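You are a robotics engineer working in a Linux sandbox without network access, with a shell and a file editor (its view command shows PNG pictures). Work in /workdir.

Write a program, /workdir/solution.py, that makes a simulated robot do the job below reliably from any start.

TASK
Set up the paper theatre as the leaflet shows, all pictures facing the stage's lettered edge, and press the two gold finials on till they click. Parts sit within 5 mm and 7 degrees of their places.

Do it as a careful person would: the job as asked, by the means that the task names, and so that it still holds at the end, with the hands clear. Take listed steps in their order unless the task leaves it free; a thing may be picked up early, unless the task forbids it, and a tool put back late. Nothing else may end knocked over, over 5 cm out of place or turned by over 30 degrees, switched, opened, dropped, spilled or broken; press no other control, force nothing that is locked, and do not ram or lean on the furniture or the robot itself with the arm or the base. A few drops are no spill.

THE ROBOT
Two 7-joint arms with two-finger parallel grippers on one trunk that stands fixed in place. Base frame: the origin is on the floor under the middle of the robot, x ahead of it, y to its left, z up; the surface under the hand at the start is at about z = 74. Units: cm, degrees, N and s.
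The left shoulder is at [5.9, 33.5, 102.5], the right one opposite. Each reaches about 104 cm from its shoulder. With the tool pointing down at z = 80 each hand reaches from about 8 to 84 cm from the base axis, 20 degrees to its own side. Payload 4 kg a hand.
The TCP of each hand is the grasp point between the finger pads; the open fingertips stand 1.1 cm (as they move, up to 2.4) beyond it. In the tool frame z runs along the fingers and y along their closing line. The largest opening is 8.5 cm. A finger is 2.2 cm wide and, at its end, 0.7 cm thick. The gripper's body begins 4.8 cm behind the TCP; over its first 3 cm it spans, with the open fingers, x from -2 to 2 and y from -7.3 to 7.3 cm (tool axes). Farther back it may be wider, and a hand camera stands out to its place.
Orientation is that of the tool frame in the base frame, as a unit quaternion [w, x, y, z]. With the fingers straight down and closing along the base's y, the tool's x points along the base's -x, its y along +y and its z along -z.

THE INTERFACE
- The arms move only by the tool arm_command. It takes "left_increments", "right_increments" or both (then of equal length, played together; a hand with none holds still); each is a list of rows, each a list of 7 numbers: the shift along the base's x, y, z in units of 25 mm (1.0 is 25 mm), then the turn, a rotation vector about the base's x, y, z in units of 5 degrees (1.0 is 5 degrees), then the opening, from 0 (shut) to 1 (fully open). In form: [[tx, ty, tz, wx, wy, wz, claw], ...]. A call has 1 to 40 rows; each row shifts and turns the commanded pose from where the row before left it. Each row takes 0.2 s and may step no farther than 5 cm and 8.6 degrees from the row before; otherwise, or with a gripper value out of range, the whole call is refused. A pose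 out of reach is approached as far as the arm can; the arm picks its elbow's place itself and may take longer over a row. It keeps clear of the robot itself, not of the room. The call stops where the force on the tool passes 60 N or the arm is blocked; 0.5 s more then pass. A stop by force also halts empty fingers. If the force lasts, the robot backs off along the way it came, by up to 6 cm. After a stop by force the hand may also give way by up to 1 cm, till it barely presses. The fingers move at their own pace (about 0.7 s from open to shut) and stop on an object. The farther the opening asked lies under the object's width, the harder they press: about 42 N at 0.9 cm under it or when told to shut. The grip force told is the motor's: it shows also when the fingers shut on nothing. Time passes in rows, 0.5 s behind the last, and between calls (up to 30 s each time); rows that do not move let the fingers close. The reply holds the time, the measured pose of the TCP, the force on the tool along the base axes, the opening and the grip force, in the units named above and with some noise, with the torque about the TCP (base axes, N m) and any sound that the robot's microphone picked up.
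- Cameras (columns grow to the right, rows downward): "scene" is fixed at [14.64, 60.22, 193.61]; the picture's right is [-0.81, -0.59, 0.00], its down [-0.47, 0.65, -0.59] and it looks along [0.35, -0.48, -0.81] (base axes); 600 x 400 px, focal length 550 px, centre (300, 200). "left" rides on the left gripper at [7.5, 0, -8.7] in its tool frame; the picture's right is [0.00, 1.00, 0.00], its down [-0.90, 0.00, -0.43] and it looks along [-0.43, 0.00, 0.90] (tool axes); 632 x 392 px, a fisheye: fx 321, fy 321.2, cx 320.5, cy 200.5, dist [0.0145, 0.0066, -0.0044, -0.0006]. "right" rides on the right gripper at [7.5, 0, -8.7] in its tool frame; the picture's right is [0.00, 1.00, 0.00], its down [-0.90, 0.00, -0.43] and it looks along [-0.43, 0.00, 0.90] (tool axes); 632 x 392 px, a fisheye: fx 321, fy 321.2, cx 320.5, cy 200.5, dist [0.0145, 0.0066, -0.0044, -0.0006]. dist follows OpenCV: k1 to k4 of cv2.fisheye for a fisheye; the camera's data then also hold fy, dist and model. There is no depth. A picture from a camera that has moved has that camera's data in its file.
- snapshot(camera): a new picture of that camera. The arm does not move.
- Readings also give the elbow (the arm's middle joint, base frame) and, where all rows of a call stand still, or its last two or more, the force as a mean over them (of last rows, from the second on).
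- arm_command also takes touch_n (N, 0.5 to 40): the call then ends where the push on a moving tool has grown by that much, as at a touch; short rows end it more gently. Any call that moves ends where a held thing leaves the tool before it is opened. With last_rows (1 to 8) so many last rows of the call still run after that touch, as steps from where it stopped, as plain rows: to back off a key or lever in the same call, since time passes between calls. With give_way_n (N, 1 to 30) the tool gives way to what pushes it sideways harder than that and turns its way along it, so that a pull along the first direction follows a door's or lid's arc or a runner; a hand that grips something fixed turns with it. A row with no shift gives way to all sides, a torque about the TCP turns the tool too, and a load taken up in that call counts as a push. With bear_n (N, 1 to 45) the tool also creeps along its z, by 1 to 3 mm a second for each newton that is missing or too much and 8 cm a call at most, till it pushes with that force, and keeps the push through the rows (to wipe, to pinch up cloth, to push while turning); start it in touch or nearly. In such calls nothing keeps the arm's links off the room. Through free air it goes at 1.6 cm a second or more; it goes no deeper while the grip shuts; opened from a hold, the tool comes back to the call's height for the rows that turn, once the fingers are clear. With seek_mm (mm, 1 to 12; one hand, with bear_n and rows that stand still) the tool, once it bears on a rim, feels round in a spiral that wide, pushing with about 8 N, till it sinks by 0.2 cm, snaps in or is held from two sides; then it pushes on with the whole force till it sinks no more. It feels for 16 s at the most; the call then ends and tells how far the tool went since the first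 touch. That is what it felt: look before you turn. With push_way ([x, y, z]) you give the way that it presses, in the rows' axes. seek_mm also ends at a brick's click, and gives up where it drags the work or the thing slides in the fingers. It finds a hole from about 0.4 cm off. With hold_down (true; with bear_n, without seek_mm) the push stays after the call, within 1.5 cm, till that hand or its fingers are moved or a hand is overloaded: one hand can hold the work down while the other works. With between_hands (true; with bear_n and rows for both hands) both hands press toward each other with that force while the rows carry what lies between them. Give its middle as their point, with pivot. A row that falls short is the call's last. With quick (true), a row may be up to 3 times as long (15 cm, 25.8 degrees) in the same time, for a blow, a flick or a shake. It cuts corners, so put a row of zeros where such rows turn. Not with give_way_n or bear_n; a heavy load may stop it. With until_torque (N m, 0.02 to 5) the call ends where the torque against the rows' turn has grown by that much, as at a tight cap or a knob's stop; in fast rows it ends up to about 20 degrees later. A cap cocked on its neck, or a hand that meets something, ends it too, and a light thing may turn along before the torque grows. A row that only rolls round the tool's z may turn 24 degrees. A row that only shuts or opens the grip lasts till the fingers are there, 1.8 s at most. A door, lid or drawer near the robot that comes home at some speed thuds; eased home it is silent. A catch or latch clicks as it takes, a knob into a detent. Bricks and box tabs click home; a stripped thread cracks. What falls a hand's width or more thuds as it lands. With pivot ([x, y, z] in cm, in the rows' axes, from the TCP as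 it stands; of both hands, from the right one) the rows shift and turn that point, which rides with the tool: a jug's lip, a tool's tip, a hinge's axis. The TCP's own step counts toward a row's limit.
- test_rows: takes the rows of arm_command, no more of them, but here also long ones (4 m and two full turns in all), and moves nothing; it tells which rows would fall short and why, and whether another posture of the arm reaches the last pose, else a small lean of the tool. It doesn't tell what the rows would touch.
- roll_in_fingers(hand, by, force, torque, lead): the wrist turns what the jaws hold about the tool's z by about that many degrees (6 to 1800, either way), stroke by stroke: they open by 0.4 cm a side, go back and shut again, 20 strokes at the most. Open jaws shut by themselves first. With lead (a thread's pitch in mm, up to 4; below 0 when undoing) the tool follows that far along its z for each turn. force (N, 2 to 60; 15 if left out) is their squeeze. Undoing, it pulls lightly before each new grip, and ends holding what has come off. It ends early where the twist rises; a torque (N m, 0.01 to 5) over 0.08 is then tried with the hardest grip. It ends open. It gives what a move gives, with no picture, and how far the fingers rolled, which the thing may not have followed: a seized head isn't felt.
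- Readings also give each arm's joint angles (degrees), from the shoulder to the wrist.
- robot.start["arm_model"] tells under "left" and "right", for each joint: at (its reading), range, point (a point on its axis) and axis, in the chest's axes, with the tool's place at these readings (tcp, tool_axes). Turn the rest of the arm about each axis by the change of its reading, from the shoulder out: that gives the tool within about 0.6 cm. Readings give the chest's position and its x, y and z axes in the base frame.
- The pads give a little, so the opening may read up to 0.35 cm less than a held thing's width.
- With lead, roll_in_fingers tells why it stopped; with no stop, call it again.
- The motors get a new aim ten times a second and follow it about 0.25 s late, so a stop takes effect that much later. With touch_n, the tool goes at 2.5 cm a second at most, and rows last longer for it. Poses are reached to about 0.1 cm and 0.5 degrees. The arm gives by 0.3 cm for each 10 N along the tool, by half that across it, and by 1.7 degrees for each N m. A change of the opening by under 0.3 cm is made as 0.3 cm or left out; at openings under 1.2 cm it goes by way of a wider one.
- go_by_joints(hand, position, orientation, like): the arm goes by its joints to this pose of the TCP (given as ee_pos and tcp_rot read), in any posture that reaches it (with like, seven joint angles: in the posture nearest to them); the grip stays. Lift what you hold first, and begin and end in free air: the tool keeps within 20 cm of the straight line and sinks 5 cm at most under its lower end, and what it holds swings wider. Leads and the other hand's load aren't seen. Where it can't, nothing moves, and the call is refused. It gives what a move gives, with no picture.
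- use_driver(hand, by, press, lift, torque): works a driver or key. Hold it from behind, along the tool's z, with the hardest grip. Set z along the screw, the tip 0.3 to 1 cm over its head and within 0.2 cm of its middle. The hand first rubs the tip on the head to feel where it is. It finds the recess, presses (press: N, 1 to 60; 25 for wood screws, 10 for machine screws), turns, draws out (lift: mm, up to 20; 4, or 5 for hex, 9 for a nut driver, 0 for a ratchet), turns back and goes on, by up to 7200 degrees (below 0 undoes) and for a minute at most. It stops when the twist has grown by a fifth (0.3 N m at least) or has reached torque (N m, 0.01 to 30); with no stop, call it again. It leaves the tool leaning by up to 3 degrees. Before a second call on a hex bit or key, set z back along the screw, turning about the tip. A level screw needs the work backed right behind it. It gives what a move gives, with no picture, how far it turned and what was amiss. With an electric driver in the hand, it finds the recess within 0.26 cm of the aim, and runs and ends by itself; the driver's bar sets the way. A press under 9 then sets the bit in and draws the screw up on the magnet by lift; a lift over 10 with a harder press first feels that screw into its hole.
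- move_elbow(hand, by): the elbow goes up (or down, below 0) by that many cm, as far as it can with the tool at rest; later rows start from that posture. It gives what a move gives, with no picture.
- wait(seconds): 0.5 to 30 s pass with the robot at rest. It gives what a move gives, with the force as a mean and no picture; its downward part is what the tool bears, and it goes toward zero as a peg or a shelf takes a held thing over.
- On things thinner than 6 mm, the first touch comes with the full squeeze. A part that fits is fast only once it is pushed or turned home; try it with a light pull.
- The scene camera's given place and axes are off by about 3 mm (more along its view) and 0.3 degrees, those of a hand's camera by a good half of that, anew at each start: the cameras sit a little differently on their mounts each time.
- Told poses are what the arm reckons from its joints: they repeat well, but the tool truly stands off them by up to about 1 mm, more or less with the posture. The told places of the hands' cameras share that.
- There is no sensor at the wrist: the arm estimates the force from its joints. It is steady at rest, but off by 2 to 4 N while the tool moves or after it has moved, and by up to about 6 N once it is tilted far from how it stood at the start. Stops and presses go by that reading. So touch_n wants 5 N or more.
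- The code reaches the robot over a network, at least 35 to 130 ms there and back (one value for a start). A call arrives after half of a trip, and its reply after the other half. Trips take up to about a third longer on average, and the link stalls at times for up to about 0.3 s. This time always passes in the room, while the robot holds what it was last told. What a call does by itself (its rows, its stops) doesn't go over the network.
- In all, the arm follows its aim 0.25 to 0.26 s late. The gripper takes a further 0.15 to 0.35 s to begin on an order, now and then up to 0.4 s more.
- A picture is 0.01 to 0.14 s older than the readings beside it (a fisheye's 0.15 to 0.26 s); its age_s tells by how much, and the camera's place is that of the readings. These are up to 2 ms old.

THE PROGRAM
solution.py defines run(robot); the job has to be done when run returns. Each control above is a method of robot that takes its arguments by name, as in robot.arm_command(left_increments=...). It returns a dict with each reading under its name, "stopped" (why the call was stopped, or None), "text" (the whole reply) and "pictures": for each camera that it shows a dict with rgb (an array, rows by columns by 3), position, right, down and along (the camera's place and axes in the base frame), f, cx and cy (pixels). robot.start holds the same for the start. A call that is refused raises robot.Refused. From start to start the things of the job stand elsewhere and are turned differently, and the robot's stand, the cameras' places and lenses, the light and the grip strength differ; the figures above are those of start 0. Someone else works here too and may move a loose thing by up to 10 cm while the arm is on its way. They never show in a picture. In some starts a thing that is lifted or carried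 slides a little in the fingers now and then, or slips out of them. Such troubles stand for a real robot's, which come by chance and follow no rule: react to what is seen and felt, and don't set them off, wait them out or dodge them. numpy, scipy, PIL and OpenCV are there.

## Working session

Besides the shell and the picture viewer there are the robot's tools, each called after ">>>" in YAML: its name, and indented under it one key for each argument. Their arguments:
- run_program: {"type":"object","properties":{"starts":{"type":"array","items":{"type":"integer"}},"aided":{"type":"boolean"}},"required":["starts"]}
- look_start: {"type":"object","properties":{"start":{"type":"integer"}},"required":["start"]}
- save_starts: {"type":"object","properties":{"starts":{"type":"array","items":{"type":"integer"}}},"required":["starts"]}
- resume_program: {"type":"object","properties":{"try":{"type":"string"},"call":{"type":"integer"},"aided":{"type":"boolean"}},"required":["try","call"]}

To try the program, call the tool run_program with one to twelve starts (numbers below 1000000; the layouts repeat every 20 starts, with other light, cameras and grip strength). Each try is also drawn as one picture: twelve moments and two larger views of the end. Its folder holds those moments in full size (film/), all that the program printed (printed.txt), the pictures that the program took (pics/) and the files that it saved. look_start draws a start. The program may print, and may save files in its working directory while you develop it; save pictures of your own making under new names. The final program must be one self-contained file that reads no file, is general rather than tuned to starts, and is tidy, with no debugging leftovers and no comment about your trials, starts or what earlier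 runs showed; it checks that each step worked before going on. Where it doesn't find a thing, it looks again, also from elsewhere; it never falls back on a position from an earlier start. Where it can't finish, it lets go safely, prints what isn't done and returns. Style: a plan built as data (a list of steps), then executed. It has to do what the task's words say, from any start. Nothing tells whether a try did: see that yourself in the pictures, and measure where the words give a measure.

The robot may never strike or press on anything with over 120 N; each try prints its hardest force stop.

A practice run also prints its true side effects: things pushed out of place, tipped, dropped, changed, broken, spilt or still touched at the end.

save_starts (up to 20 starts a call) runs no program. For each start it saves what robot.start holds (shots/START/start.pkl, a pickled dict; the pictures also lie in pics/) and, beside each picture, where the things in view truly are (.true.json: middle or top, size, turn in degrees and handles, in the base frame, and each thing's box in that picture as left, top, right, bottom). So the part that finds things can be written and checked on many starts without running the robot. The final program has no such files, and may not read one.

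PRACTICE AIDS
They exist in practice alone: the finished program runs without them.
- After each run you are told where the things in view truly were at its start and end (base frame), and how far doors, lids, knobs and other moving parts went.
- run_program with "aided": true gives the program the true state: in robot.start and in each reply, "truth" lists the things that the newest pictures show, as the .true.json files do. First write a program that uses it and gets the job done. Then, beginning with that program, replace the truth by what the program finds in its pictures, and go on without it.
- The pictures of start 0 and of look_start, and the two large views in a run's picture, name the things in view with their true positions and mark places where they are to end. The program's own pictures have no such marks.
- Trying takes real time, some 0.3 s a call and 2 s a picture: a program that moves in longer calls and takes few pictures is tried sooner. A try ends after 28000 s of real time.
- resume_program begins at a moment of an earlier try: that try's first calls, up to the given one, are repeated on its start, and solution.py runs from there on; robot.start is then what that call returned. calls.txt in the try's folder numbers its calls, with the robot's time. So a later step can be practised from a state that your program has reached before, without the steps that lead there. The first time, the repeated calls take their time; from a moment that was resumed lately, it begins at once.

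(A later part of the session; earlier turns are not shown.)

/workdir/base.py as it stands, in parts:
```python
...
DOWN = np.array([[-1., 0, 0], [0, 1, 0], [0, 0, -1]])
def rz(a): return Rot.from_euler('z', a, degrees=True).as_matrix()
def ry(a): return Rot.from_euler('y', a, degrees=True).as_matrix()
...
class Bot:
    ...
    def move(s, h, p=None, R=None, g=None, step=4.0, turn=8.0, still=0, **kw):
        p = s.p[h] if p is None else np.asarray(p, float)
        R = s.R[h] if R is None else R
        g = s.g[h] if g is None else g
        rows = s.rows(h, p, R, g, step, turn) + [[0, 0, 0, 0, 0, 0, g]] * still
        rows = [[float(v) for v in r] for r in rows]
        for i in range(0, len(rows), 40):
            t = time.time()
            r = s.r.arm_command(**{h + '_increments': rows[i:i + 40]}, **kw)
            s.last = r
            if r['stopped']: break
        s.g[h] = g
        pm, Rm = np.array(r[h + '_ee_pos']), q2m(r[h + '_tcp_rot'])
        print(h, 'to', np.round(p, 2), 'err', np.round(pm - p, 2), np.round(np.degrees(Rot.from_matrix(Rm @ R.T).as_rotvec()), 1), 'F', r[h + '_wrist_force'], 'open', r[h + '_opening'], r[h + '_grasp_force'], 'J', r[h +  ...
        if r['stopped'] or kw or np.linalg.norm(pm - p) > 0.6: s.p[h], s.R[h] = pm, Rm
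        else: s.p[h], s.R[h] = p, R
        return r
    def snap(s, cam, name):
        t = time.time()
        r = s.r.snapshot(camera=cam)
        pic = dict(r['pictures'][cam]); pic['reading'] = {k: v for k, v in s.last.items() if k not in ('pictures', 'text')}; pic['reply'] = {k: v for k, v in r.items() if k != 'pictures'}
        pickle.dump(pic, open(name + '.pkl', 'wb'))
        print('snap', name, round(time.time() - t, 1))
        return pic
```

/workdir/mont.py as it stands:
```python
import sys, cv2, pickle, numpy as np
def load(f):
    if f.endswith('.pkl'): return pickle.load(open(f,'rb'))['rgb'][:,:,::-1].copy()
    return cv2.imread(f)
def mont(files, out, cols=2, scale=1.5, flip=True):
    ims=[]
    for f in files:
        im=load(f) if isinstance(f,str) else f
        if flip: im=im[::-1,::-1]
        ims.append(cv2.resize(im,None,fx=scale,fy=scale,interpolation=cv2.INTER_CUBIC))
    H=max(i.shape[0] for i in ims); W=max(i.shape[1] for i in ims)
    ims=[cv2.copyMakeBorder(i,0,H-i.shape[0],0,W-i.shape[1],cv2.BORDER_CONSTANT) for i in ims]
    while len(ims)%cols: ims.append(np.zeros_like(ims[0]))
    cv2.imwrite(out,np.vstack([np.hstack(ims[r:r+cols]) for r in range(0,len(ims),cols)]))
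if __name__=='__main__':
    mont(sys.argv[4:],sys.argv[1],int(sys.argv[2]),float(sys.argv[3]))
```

View /workdir/tmp/a.png

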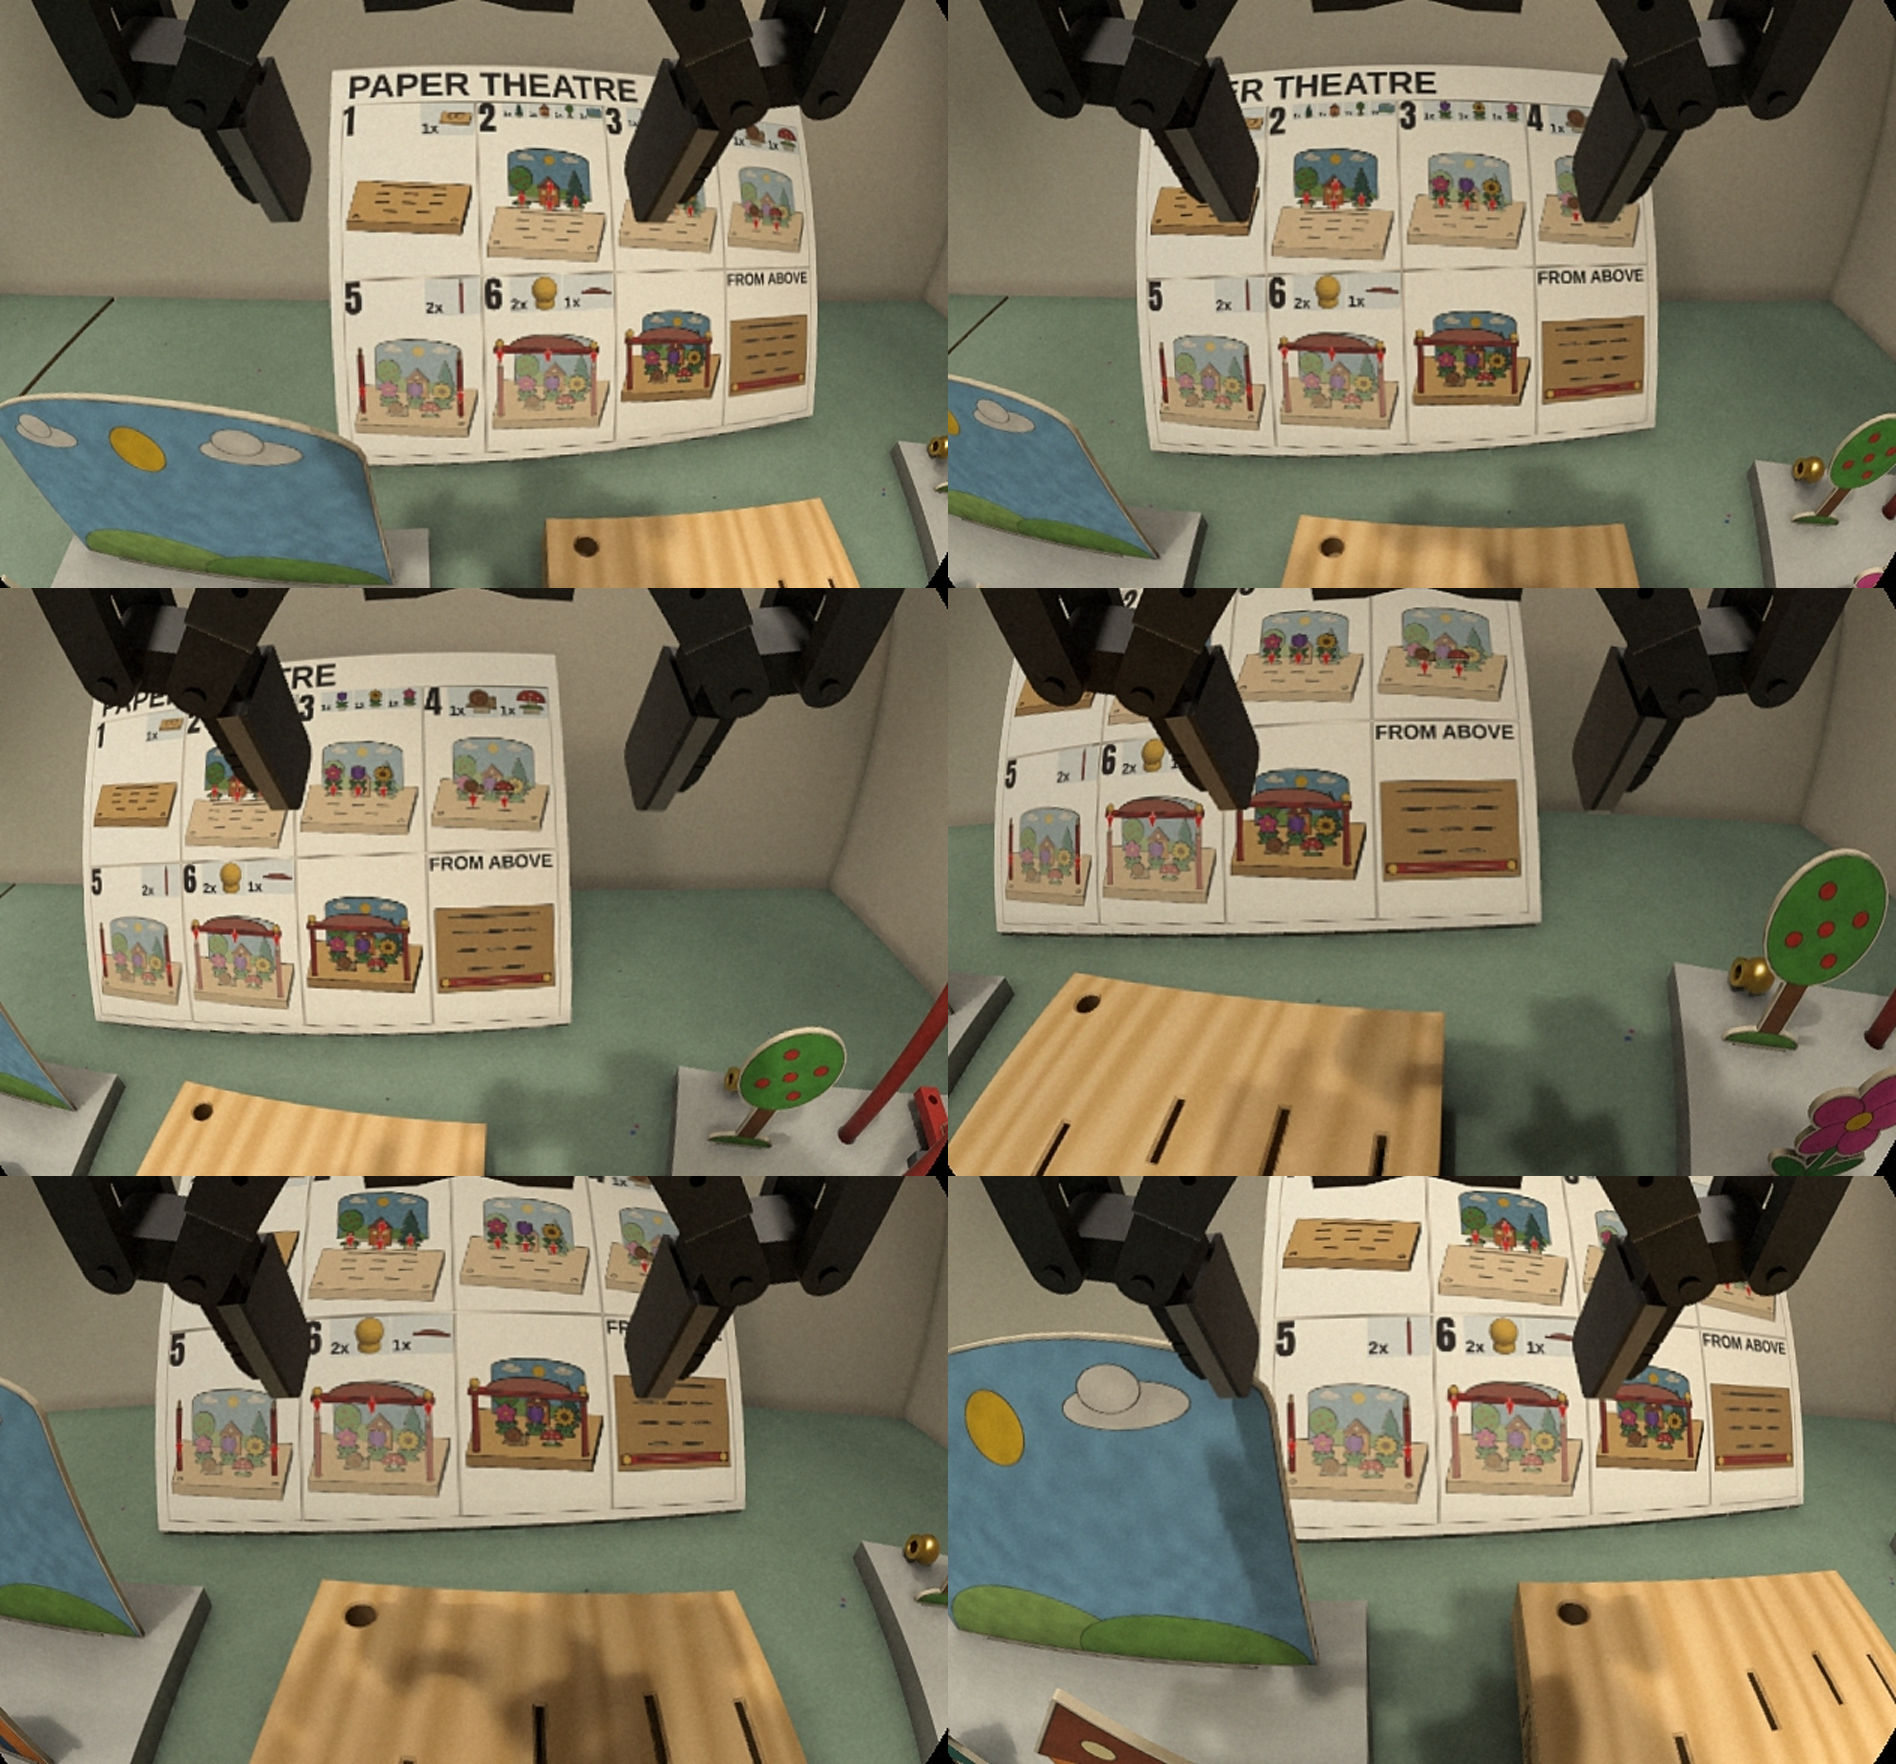

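View /workdir/tmp/b.png

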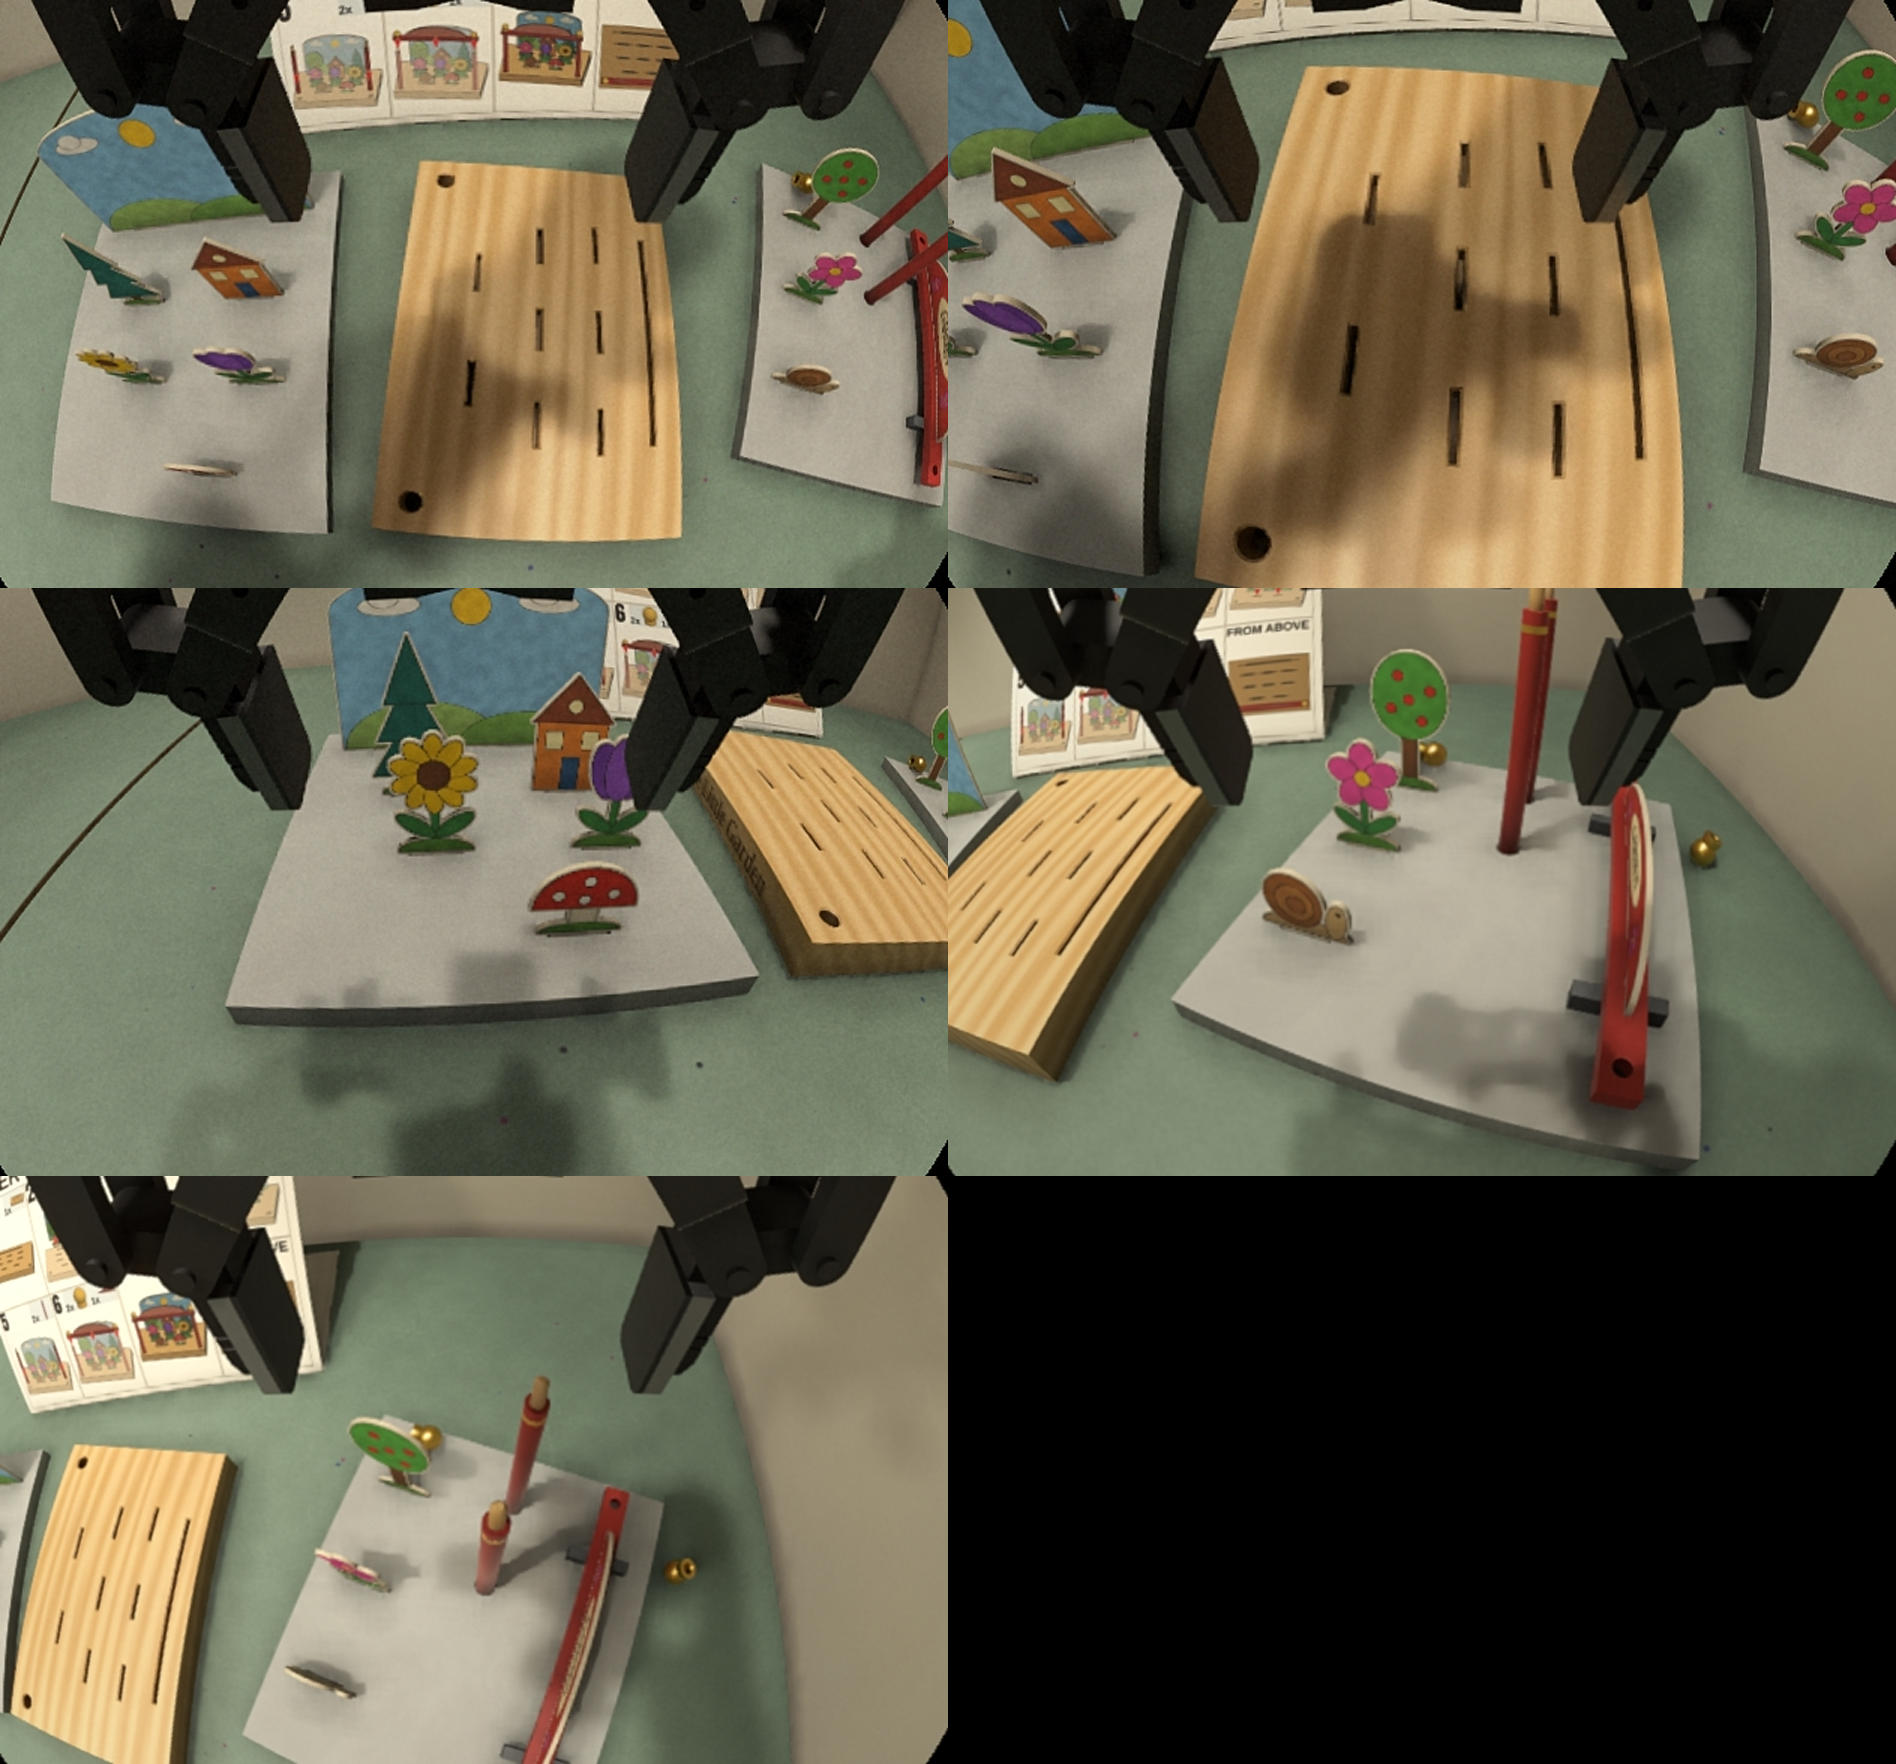

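```bash
cd /workdir
python3 - <<'E'
import pickle, numpy as np, cv2
def proj(p,X):
    d=X-p['position']; x=d@p['right']; y=d@p['down']; z=d@p['along']
    return np.stack([p['f']*x/z+p['cx'],p['f']*y/z+p['cy']],-1)
ims=[]
for i in range(20):
    d=pickle.load(open(f'/workdir/shots/{i}/start.pkl','rb'))
    print(i,d['chest position'],d['chest axes'][0],d['left_ee_pos'],d['right_ee_pos'],d['left_joint angles'],d['pictures']['left']['f'],d['pictures']['left']['cx'],d['pictures']['right']['f'],d['pictures']['scene']['position'],d['pictures']['scene']['f'])
    p=d['pictures']['scene']
    u,v=np.meshgrid(np.linspace(30,-30,450),np.linspace(38,-4,315))
    X=np.stack([86+v*np.cos(np.radians(55)),u,74+v*np.sin(np.radians(55))],-1)
    uv=proj(p,X).astype(np.float32)
    ims.append(cv2.remap(p['rgb'][:,:,::-1],uv[...,0],uv[...,1],cv2.INTER_CUBIC))
cv2.imwrite('/workdir/tmp/a.png',np.vstack([np.hstack(ims[r*4:r*4+4]) for r in range(5)]))
E
```

```text
0 [0.0, 0.01, 102.48] [1.0, 0.0004, 0.0] [50.11, 20.92, 105.32] [42.57, -17.46, 108.2] [-11.8, 26.3, -43.5, 78.5, 18.2, 82.2, 149.2] 321.0 320.5 321.0 [ 14.64  60.22 193.61] 549.5
1 [-0.0, 0.01, 102.49] [1.0, 0.0, 0.0] [51.45, 17.5, 99.54] [42.78, -16.93, 109.65] [-5.7, 31.2, -40.3, 81.7, 20.4, 74.5, 144.0] 321.0 320.5 321.0 [ 26.63  46.1  168.98] 408.3
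2 [-0.0, -0.01, 102.46] [1.0, 0.0004, 0.0] [44.16, 12.75, 109.53] [49.83, -21.52, 100.04] [9.7, 18.4, -26.2, 77.2, 8.0, 86.2, 144.7] 321.0 320.5 321.0 [ 46.37  68.5  151.  ] 511.4
3 [-0.01, -0.0, 102.48] [1.0, 0.0004, 0.0] [53.19, 25.22, 101.28] [48.06, -25.46, 100.32] [-17.8, 31.4, -45.6, 79.9, 22.6, 77.8, 151.7] 321.0 320.5 321.0 [ 12.94  59.86 197.96] 549.5
4 [-0.01, -0.01, 102.48] [1.0, 0.0004, 0.0] [49.85, 21.59, 104.72] [49.2, -23.2, 105.73] [-4.3, 22.8, -28.2, 80.7, 10.7, 79.2, 155.9] 321.0 320.5 321.0 [ 17.25  71.46 144.04] 549.5
5 [-0.02, -0.0, 102.49] [1.0, 0.0004, 0.0] [42.53, 17.4, 109.14] [47.66, -26.15, 102.66] [-15.5, 18.5, -53.6, 83.7, 14.8, 85.1, 142.1] 321.0 320.5 321.0 [ 32.39  22.91 182.18] 549.5
6 [-0.0, 0.0, 102.48] [1.0, 0.0, 0.0] [40.37, 65.27, 101.35] [50.94, -18.91, 99.43] [-33.0, 23.9, 15.6, 82.7, -6.5, 74.3, -130.8] 321.0 320.5 321.0 [ 22.83  60.63 177.34] 549.5
7 [-0.0, 0.0, 102.49] [1.0, 0.0004, 0.0] [51.1, 18.34, 102.47] [42.65, -17.13, 105.97] [-11.6, 32.0, -50.4, 78.9, 24.4, 80.4, 141.4] 321.0 320.5 321.0 [ 10.55  60.89 199.49] 549.5
8 [-0.0, -0.01, 102.49] [1.0, 0.0004, 0.0] [49.48, 22.44, 106.57] [48.78, -24.07, 105.6] [-0.9, 20.5, -21.3, 79.1, 7.4, 81.7, 159.7] 321.0 320.5 321.0 [ 13.32  68.59 139.  ] 549.5
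9 [0.01, -0.02, 102.48] [1.0, 0.0004, 0.0] [48.66, 24.16, 99.52] [54.68, -30.74, 99.17] [-12.6, 23.9, -35.1, 90.7, 14.3, 70.0, 154.9] 321.0 320.5 321.0 [  5.4  -49.43 154.85] 537.4
10 [-0.02, 0.01, 102.48] [1.0, 0.0004, 0.0] [49.8, 21.73, 105.1] [50.52, -20.05, 101.08] [-18.4, 28.7, -53.7, 79.7, 23.0, 83.0, 145.3] 321.0 320.5 321.0 [ 17.14  65.63 190.16] 549.5
11 [-0.01, -0.0, 102.48] [1.0, 0.0004, 0.0] [41.66, 19.19, 108.5] [49.76, -21.78, 99.45] [-25.4, 19.8, -65.0, 87.2, 18.3, 84.4, 140.3] 321.0 320.5 321.0 [ 39.64  30.7  181.56] 365.0
12 [-0.02, -0.0, 102.47] [1.0, 0.0, 0.0] [50.27, 20.61, 105.12] [50.67, -19.61, 100.7] [-4.1, 23.9, -30.3, 78.7, 12.0, 80.6, 154.0] 321.0 320.5 321.0 [ 26.46 -46.66 170.6 ] 385.7
13 [-0.0, -0.0, 102.49] [1.0, 0.0004, 0.0] [42.94, 16.42, 109.05] [41.46, -19.91, 108.7] [-3.7, 16.3, -37.8, 82.7, 9.9, 84.3, 146.1] 321.0 320.5 321.0 [ 40.67 -15.32 183.28] 374.1
14 [0.0, 0.01, 102.47] [1.0, 0.0004, 0.0] [50.4, 28.51, 100.61] [51.66, -16.92, 101.22] [-30.6, 32.1, -59.2, 87.0, 28.0, 76.8, 148.8] 321.0 320.5 321.0 [ 25.43 115.69 158.1 ] 549.5
15 [0.01, 0.01, 102.49] [1.0, 0.0004, 0.0] [53.33, 10.4, 100.14] [48.69, -24.1, 106.69] [9.3, 34.5, -29.6, 71.3, 16.6, 78.2, 142.1] 321.0 320.5 321.0 [  1.92 128.44 175.03] 549.5
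16 [0.0, -0.02, 102.49] [1.0, 0.0004, 0.0] [44.0, 13.38, 107.36] [49.81, -21.9, 101.81] [6.0, 18.8, -30.1, 81.5, 9.4, 82.3, 143.8] 321.0 320.5 321.0 [  7.11  64.37 145.83] 549.5
17 [-0.01, -0.0, 102.49] [1.0, 0.0004, 0.0] [48.18, 25.19, 102.79] [47.7, -26.07, 101.4] [-5.6, 19.2, -22.2, 88.2, 7.5, 73.9, 162.5] 321.0 320.5 321.0 [ 22.09  36.36 212.6 ] 549.5
18 [0.02, 0.01, 102.45] [1.0, 0.0, 0.0] [51.72, 16.64, 99.33] [42.86, -16.62, 108.43] [-4.8, 32.2, -41.0, 80.9, 21.2, 74.8, 142.7] 321.0 320.5 321.0 [-16.53  90.91 214.76] 549.5
19 [-0.01, -0.0, 102.49] [1.0, 0.0004, 0.0] [42.5, 17.59, 108.79] [49.28, -22.92, 99.51] [-4.5, 14.7, -35.9, 84.7, 8.6, 83.3, 148.4] 321.0 320.5 321.0 [ 40.13   0.97 186.9 ] 549.5
```

View /workdir/tmp/a.png

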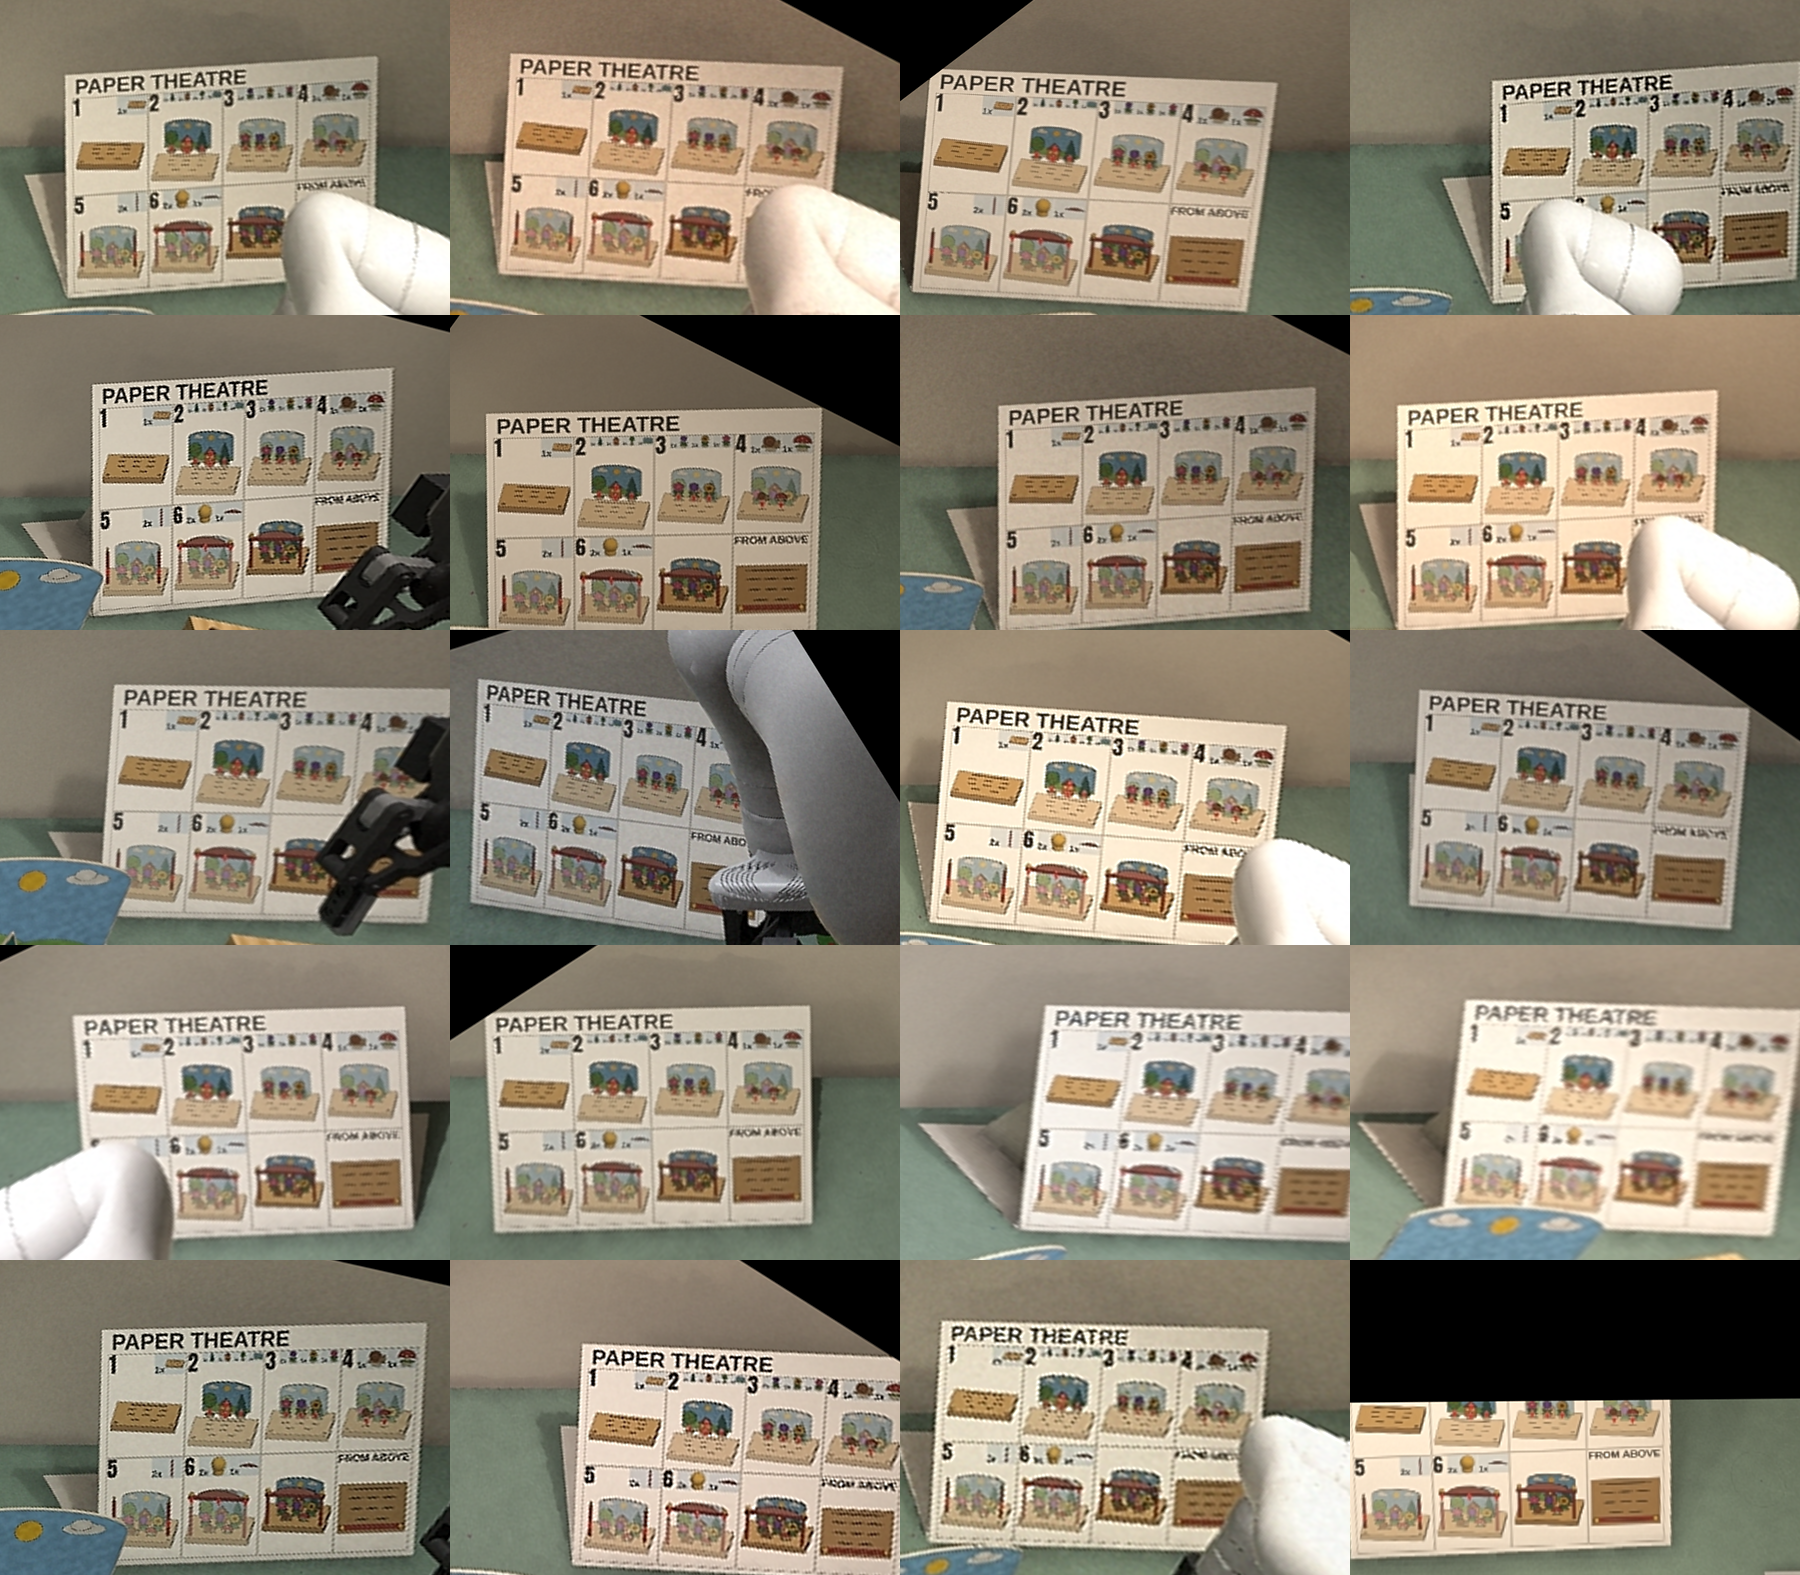

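```bash
cd /workdir
python3 - <<'E'
s=open('/workdir/base.py').read()
s=s.replace("'t', r['time'], list(r.get('pictures', {})), round(time.time() - t, 1))","'t', r['time'], round(time.time() - t, 1), [l for l in r['text'].split(chr(10)) if not l.startswith(('left', 'right', 'chest', 'time'))])\n        s.log.append((h, p, R, {k: v for k, v in r.items() if k not in ('pictures', 'text')}))")
s+='''
def T(yaw, tilt=0): return rz(yaw) @ ry(-tilt) @ DOWN
'''
open('/workdir/base.py','w').write(s)
E
cat > ex2.py <<'E'
def run(robot):
    b = Bot(robot)
    truth = {}
    for t in robot.start['truth']: truth.setdefault(t['name'].replace(' cut-out', ''), []).append(t)
    b.move('right', [45, -30, 105], DOWN)
    st = np.array(truth['theatre stage'][0]['centre'])
    for yaw in (0, 90, 180, 270):
        b.move('left', [st[0] - 2, st[1] + 2, 90], T(yaw), still=2); b.snap('left', f'roll{yaw}')
    b.move('left', [st[0] - 2, st[1] + 2, 82], T(180), still=2); b.snap('left', f'low0')
    b.move('left', [st[0] - 8, st[1] + 5, 82], T(90), still=2); b.snap('left', f'low1')
    b.move('left', [55, 10, 100], T(90))
    b.move('left', [48, 12, 103], T(90), g=0.3)
    b.move('right', [48, -2, 101], T(-90, -60))
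    b.move('right', [48, -4, 101], T(-90, -90), still=2); b.snap('right', 'grip_a_30')
    b.move('left', g=0.03, still=4); b.snap('right', 'grip_a_03'); b.snap('left', 'own_03')
    b.move('left', g=1, still=4); b.snap('right', 'grip_a_100')
    b.move('left', R=T(180), g=0.03, still=2); b.snap('right', 'grip_b_03')
    b.move('right', [48, -14, 108], still=2); b.snap('right', 'grip_b_03far')
    b.move('left', R=T(90), still=2); b.snap('right', 'grip_a_03far')
    b.move('right', [48, -2, 96])
    for name in ['toadstool', 'tulip', 'sunflower', 'cottage', 'fir tree', 'sky backdrop']:
        t = truth[name][0]; c = np.array(t['centre']); top = t['foot_top_z'][1]
        R = T(t['yaw'] + 180)
        b.move('left', [c[0], c[1], 97 if name != 'sky backdrop' else 94.5], R, g=0.28)
        b.move('left', [c[0], c[1], top + 0.2], still=1)
        b.move('left', g=0, still=1)
        b.move('left', [c[0], c[1], top + 2.5], step=1.5)
        if name == 'sky backdrop': b.move('left', [c[0] - 5, c[1], 103]); b.move('left', [60, 27, 108])
        else: b.move('left', [c[0], c[1], 103])
        b.move('left', [48, 9, 103 + (3 if name == 'sky backdrop' else 0)], T(180), still=2); b.snap('right', 'show_' + name.split()[0]); b.snap('left', 'own_' + name.split()[0])
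        if name == 'sky backdrop': b.move('left', [60, 27, 108], R); b.move('left', [c[0] - 5, c[1], 103], R)
        else: b.move('left', [c[0], c[1], 103], R)
        b.move('left', [c[0], c[1], top + 2.0])
        b.move('left', [c[0], c[1], top + 0.2], touch_n=8)
        b.move('left', g=0.2, still=1)
        b.move('left', [c[0], c[1], 97 if name != 'sky backdrop' else 94.5])
    b.move('right', [48, -15, 103], T(-90, -40))
    b.move('left', [50, 20, 103], T(90), g=1)
    b.move('right', [50, -20, 103], T(-90))
    b.move('left', [48, 2, 96], T(90, -90))
    for name in ['snail', 'pink flower', 'apple tree']:
        t = truth[name][0]; c = np.array(t['centre']); top = t['foot_top_z'][1]
        R = T(t['yaw'])
        b.move('right', [c[0], c[1], 97], R, g=0.28)
        b.move('right', [c[0], c[1], top + 0.2], still=1)
        b.move('right', g=0, still=1)
        b.move('right', [c[0], c[1], top + 2.5], step=1.5)
        b.move('right', [c[0] - 3, c[1] + 3, 100])
        b.move('right', [48, -9, 103], T(-180), still=2); b.snap('left', 'show_' + name.split()[0]); b.snap('right', 'own_' + name.split()[0])
        b.move('right', [c[0] - 3, c[1] + 3, 100], R)
        b.move('right', [c[0], c[1], top + 2.5])
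        b.move('right', [c[0], c[1], top + 0.2], touch_n=8)
        b.move('right', g=0.2, still=1)
        b.move('right', [c[0], c[1], 97])
    t = min(truth['theatre post'], key=lambda t: t['centre'][0]); c = np.array(t['centre'])
    R = T(t['yaw'])
    b.move('right', [c[0], c[1], 98], R, g=0.35)
    b.move('right', [c[0], c[1], 91], still=1)
    b.move('right', g=0, still=1)
    b.move('right', [c[0], c[1], 94], step=1.5)
    b.move('right', [55, -25, 107])
    b.move('right', [48, -7, 109], T(-180), still=2); b.snap('left', 'show_post'); b.snap('right', 'own_post')
    b.move('right', [55, -25, 107], R)
    b.move('right', [c[0], c[1], 94])
    b.move('right', [c[0], c[1], 91], touch_n=8)
    b.move('right', g=0.35, still=1)
    b.move('right', [c[0], c[1], 98])
    t = truth['theatre arch'][0]; c = np.array(t['centre'])
    R = T(t['yaw'] - 180)
    b.move('right', [c[0] - 10, c[1], 98], T(-60))
    b.move('right', [c[0] - 3, c[1], 98], R, g=0.2, still=2); b.snap('right', 'arch_top')
    pickle.dump(b.log, open('log.pkl', 'wb'))
E
cat base.py ex2.py > solution.py
```

```text
(no output)
```

>>> run_program:
  starts: [2]
  aided: true

```text
start 2: the program ran to its end; ended at 250 s after 169 calls; force stops 0; side effects: none; picture: runs/004_start2/film.png
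truly, at the start (base frame, cm): theatre stage middle [62.3, -3.3, 75.5], turned 13.0 degrees; sky backdrop cut-out middle [74.0, 28.2, 82.6], turned -83.0 degrees; apple tree cut-out middle [70.1, -27.0, 80.7], turned -91.0 degrees; cottage cut-out middle [66.8, 20.8, 79.5], turned -83.0 degrees; fir tree cut-out middle [65.5, 31.7, 80.8], turned -83.0 degrees; pink flower cut-out middle [61.8, -26.9, 78.9], turned -91.0 degrees; sunflower cut-out middle [58.7, 29.4, 78.9], turned -83.0 degrees; tulip cut-out middle [60.0, 19.0, 78.8], turned -83.0 degrees; toadstool cut-out middle [52.6, 21.6, 77.2], turned -83.0 degrees; snail cut-out middle [53.3, -26.8, 77.1], turned -91.0 degrees; theatre post middle [71.6, -36.1, 83.9], turned -91.0 degrees; theatre post middle [64.6, -36.0, 83.9], turned -91.0 degrees; theatre arch middle [61.0, -43.7, 79.1], turned 179.0 degrees; gold finial middle [49.8, -37.2, 76.6], turned 46.0 degrees; gold finial middle [65.1, -24.6, 76.6], turned -16.0 degrees; arch parts board middle [61.1, -35.4, 75.4], turned -91.0 degrees
truly, at the end (base frame, cm): theatre stage middle [62.3, -3.3, 75.5], turned 13.0 degrees; sky backdrop cut-out middle [74.4, 28.3, 82.6], turned -83.0 degrees; apple tree cut-out middle [70.1, -27.0, 80.7], turned -91.0 degrees; cottage cut-out middle [66.8, 20.8, 79.5], turned -83.0 degrees; fir tree cut-out middle [65.5, 31.7, 80.8], turned -83.0 degrees; pink flower cut-out middle [61.8, -26.9, 78.9], turned -91.0 degrees; sunflower cut-out middle [58.7, 29.4, 78.9], turned -83.0 degrees; tulip cut-out middle [60.0, 19.0, 78.8], turned -83.0 degrees; snail cut-out middle [53.2, -26.9, 77.1], turned -91.0 degrees; theatre post middle [71.6, -36.1, 83.9], turned -91.0 degrees; theatre post middle [64.6,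 -36.0, 83.9], turned -91.0 degrees; theatre arch middle [61.0, -43.7, 79.1], turned 179.0 degrees; gold finial middle [49.8, -37.2, 76.6], turned 46.0 degrees; gold finial middle [65.1, -24.6, 76.6], turned -16.0 degrees; arch parts board middle [61.1, -35.4, 75.4], turned -91.0 degrees; slotted scenery board middle [63.0, 26.9, 74.8], turned -83.0 degrees
6.   98. ] err [ 0.05  0.17 -0.1 ] [ 0.1 -0.1  0.1] F [0.4, -0.8, 2.1] open 3.0 0.0 J [-14.7, 43.8, -27.1, 58.0, 18.5, 81.8, 80.9] stop None t 225.5 2.1 ['stops so far: 2']
right to [ 64.6 -36.   91. ] err [ 0.04  0.04 -0.06] [ 0.1 -0.1  0.1] F [0.1, -0.4, -0.1] open 3.0 0.0 J [-15.4, 46.7, -26.1, 65.7, 19.7, 71.6, 79.5] stop None t 227.4 2.0 ['stops so far: 2']
right to [ 64.6 -36.   91. ] err [ 0.04  0.04 -0.05] [ 0.1 -0.2  0.1] F [0.1, -0.5, 0.0] open 1.4 23.5 J [-15.4, 46.7, -26.1, 65.7, 19.7, 71.6, 79.5] stop None t 228.7 2.1 ['stops so far: 2']
right to [ 64.6 -36.   94. ] err [ 0.    0.01 -0.07] [ 0.1 -0.2  0.1] F [-0.8, -0.3, -0.1] open 1.4 23.8 J [-15.3, 45.2, -26.5, 62.9, 19.0, 75.7, 80.2] stop None t 229.7 1.9 ['stops so far: 2']
right to [ 55. -25. 107.] err [-0.06  0.08 -0.03] [0.  0.2 0.2] F [1.0, 0.3, -0.5] open 1.4 24.2 J [-7.5, 28.7, -29.8, 67.8, 13.8, 86.9, 69.2] stop None t 231.3 3.1 ['stops so far: 2']
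right to [ 48.  -7. 109.] err [0.07 0.07 0.  ] [ 0.1 -0.1  0.1] F [-0.1, -1.0, 0.5] open 1.4 23.9 J [23.4, 26.2, -14.4, 65.4, 6.3, 89.1, -36.3] stop None t 234.7 5.6 ['stops so far: 2']
snap show_post 1.9
snap own_post 1.8
right to [ 55. -25. 107.] err [ 0.    0.08 -0.08] [-0.2  0.2  0. ] F [-0.8, -0.8, 0.2] open 1.4 23.8 J [-7.5, 28.9, -30.0, 67.7, 14.1, 87.0, 69.0] stop None t 237.9 5.2 ['stops so far: 2']
right to [ 64.6 -36.   94. ] err [ 0.03  0.03 -0.09] [-0.2  0.1  0. ] F [0.7, -0.3, 0.6] open 1.4 23.8 J [-14.7, 45.3, -25.8, 62.4, 18.8, 76.2, 80.3] stop None t 239.6 2.8 ['stops so far: 2']
right to [ 64.6 -36.   91. ] err [ 0.01  0.05 -0.05] [-0.2  0.1  0. ] F [0.5, 0.0, 1.5] open 1.4 24.4 J [-15.5, 47.0, -27.0, 65.4, 20.6, 72.2, 78.8] stop None t 241.3 3.4 ['stops so far: 2']
right to [ 64.61 -35.95  90.95] err [0. 0. 0.] [0. 0. 0.] F [0.3, -0.1, 1.2] open 2.97 0.1 J [-15.5, 47.0, -27.0, 65.4, 20.6, 72.2, 78.8] stop None t 242.9 2.8 ['stops so far: 2']
right to [ 64.6 -36.   98. ] err [-0.03  0.01 -0.11] [0. 0. 0.] F [0.5, 0.5, 1.8] open 2.97 0.1 J [-14.9, 44.1, -27.6, 57.7, 19.1, 82.3, 80.7] stop None t 244.6 1.8 ['stops so far: 2']
right to [ 51.  -43.7  98. ] err [ 0.07  0.04 -0.07] [ 0.1 -0.1  0.1] F [1.3, -1.5, 0.2] open 2.97 0.1 J [-38.0, 29.2, -38.3, 87.3, 18.7, 70.0, 117.0] stop None t 246.7 2.6 ['stops so far: 2']
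right to [ 58.  -43.7  98. ] err [-0.04 -0.05 -0.06] [-0.1  0.3  0.3] F [-0.1, 1.1, 2.4] open 1.67 0.1 J [-36.6, 41.9, -49.8, 71.8, 31.2, 80.1, 168.4] stop None t 250.0 4.0 ['stops so far: 2']
snap arch_top 1.9
```

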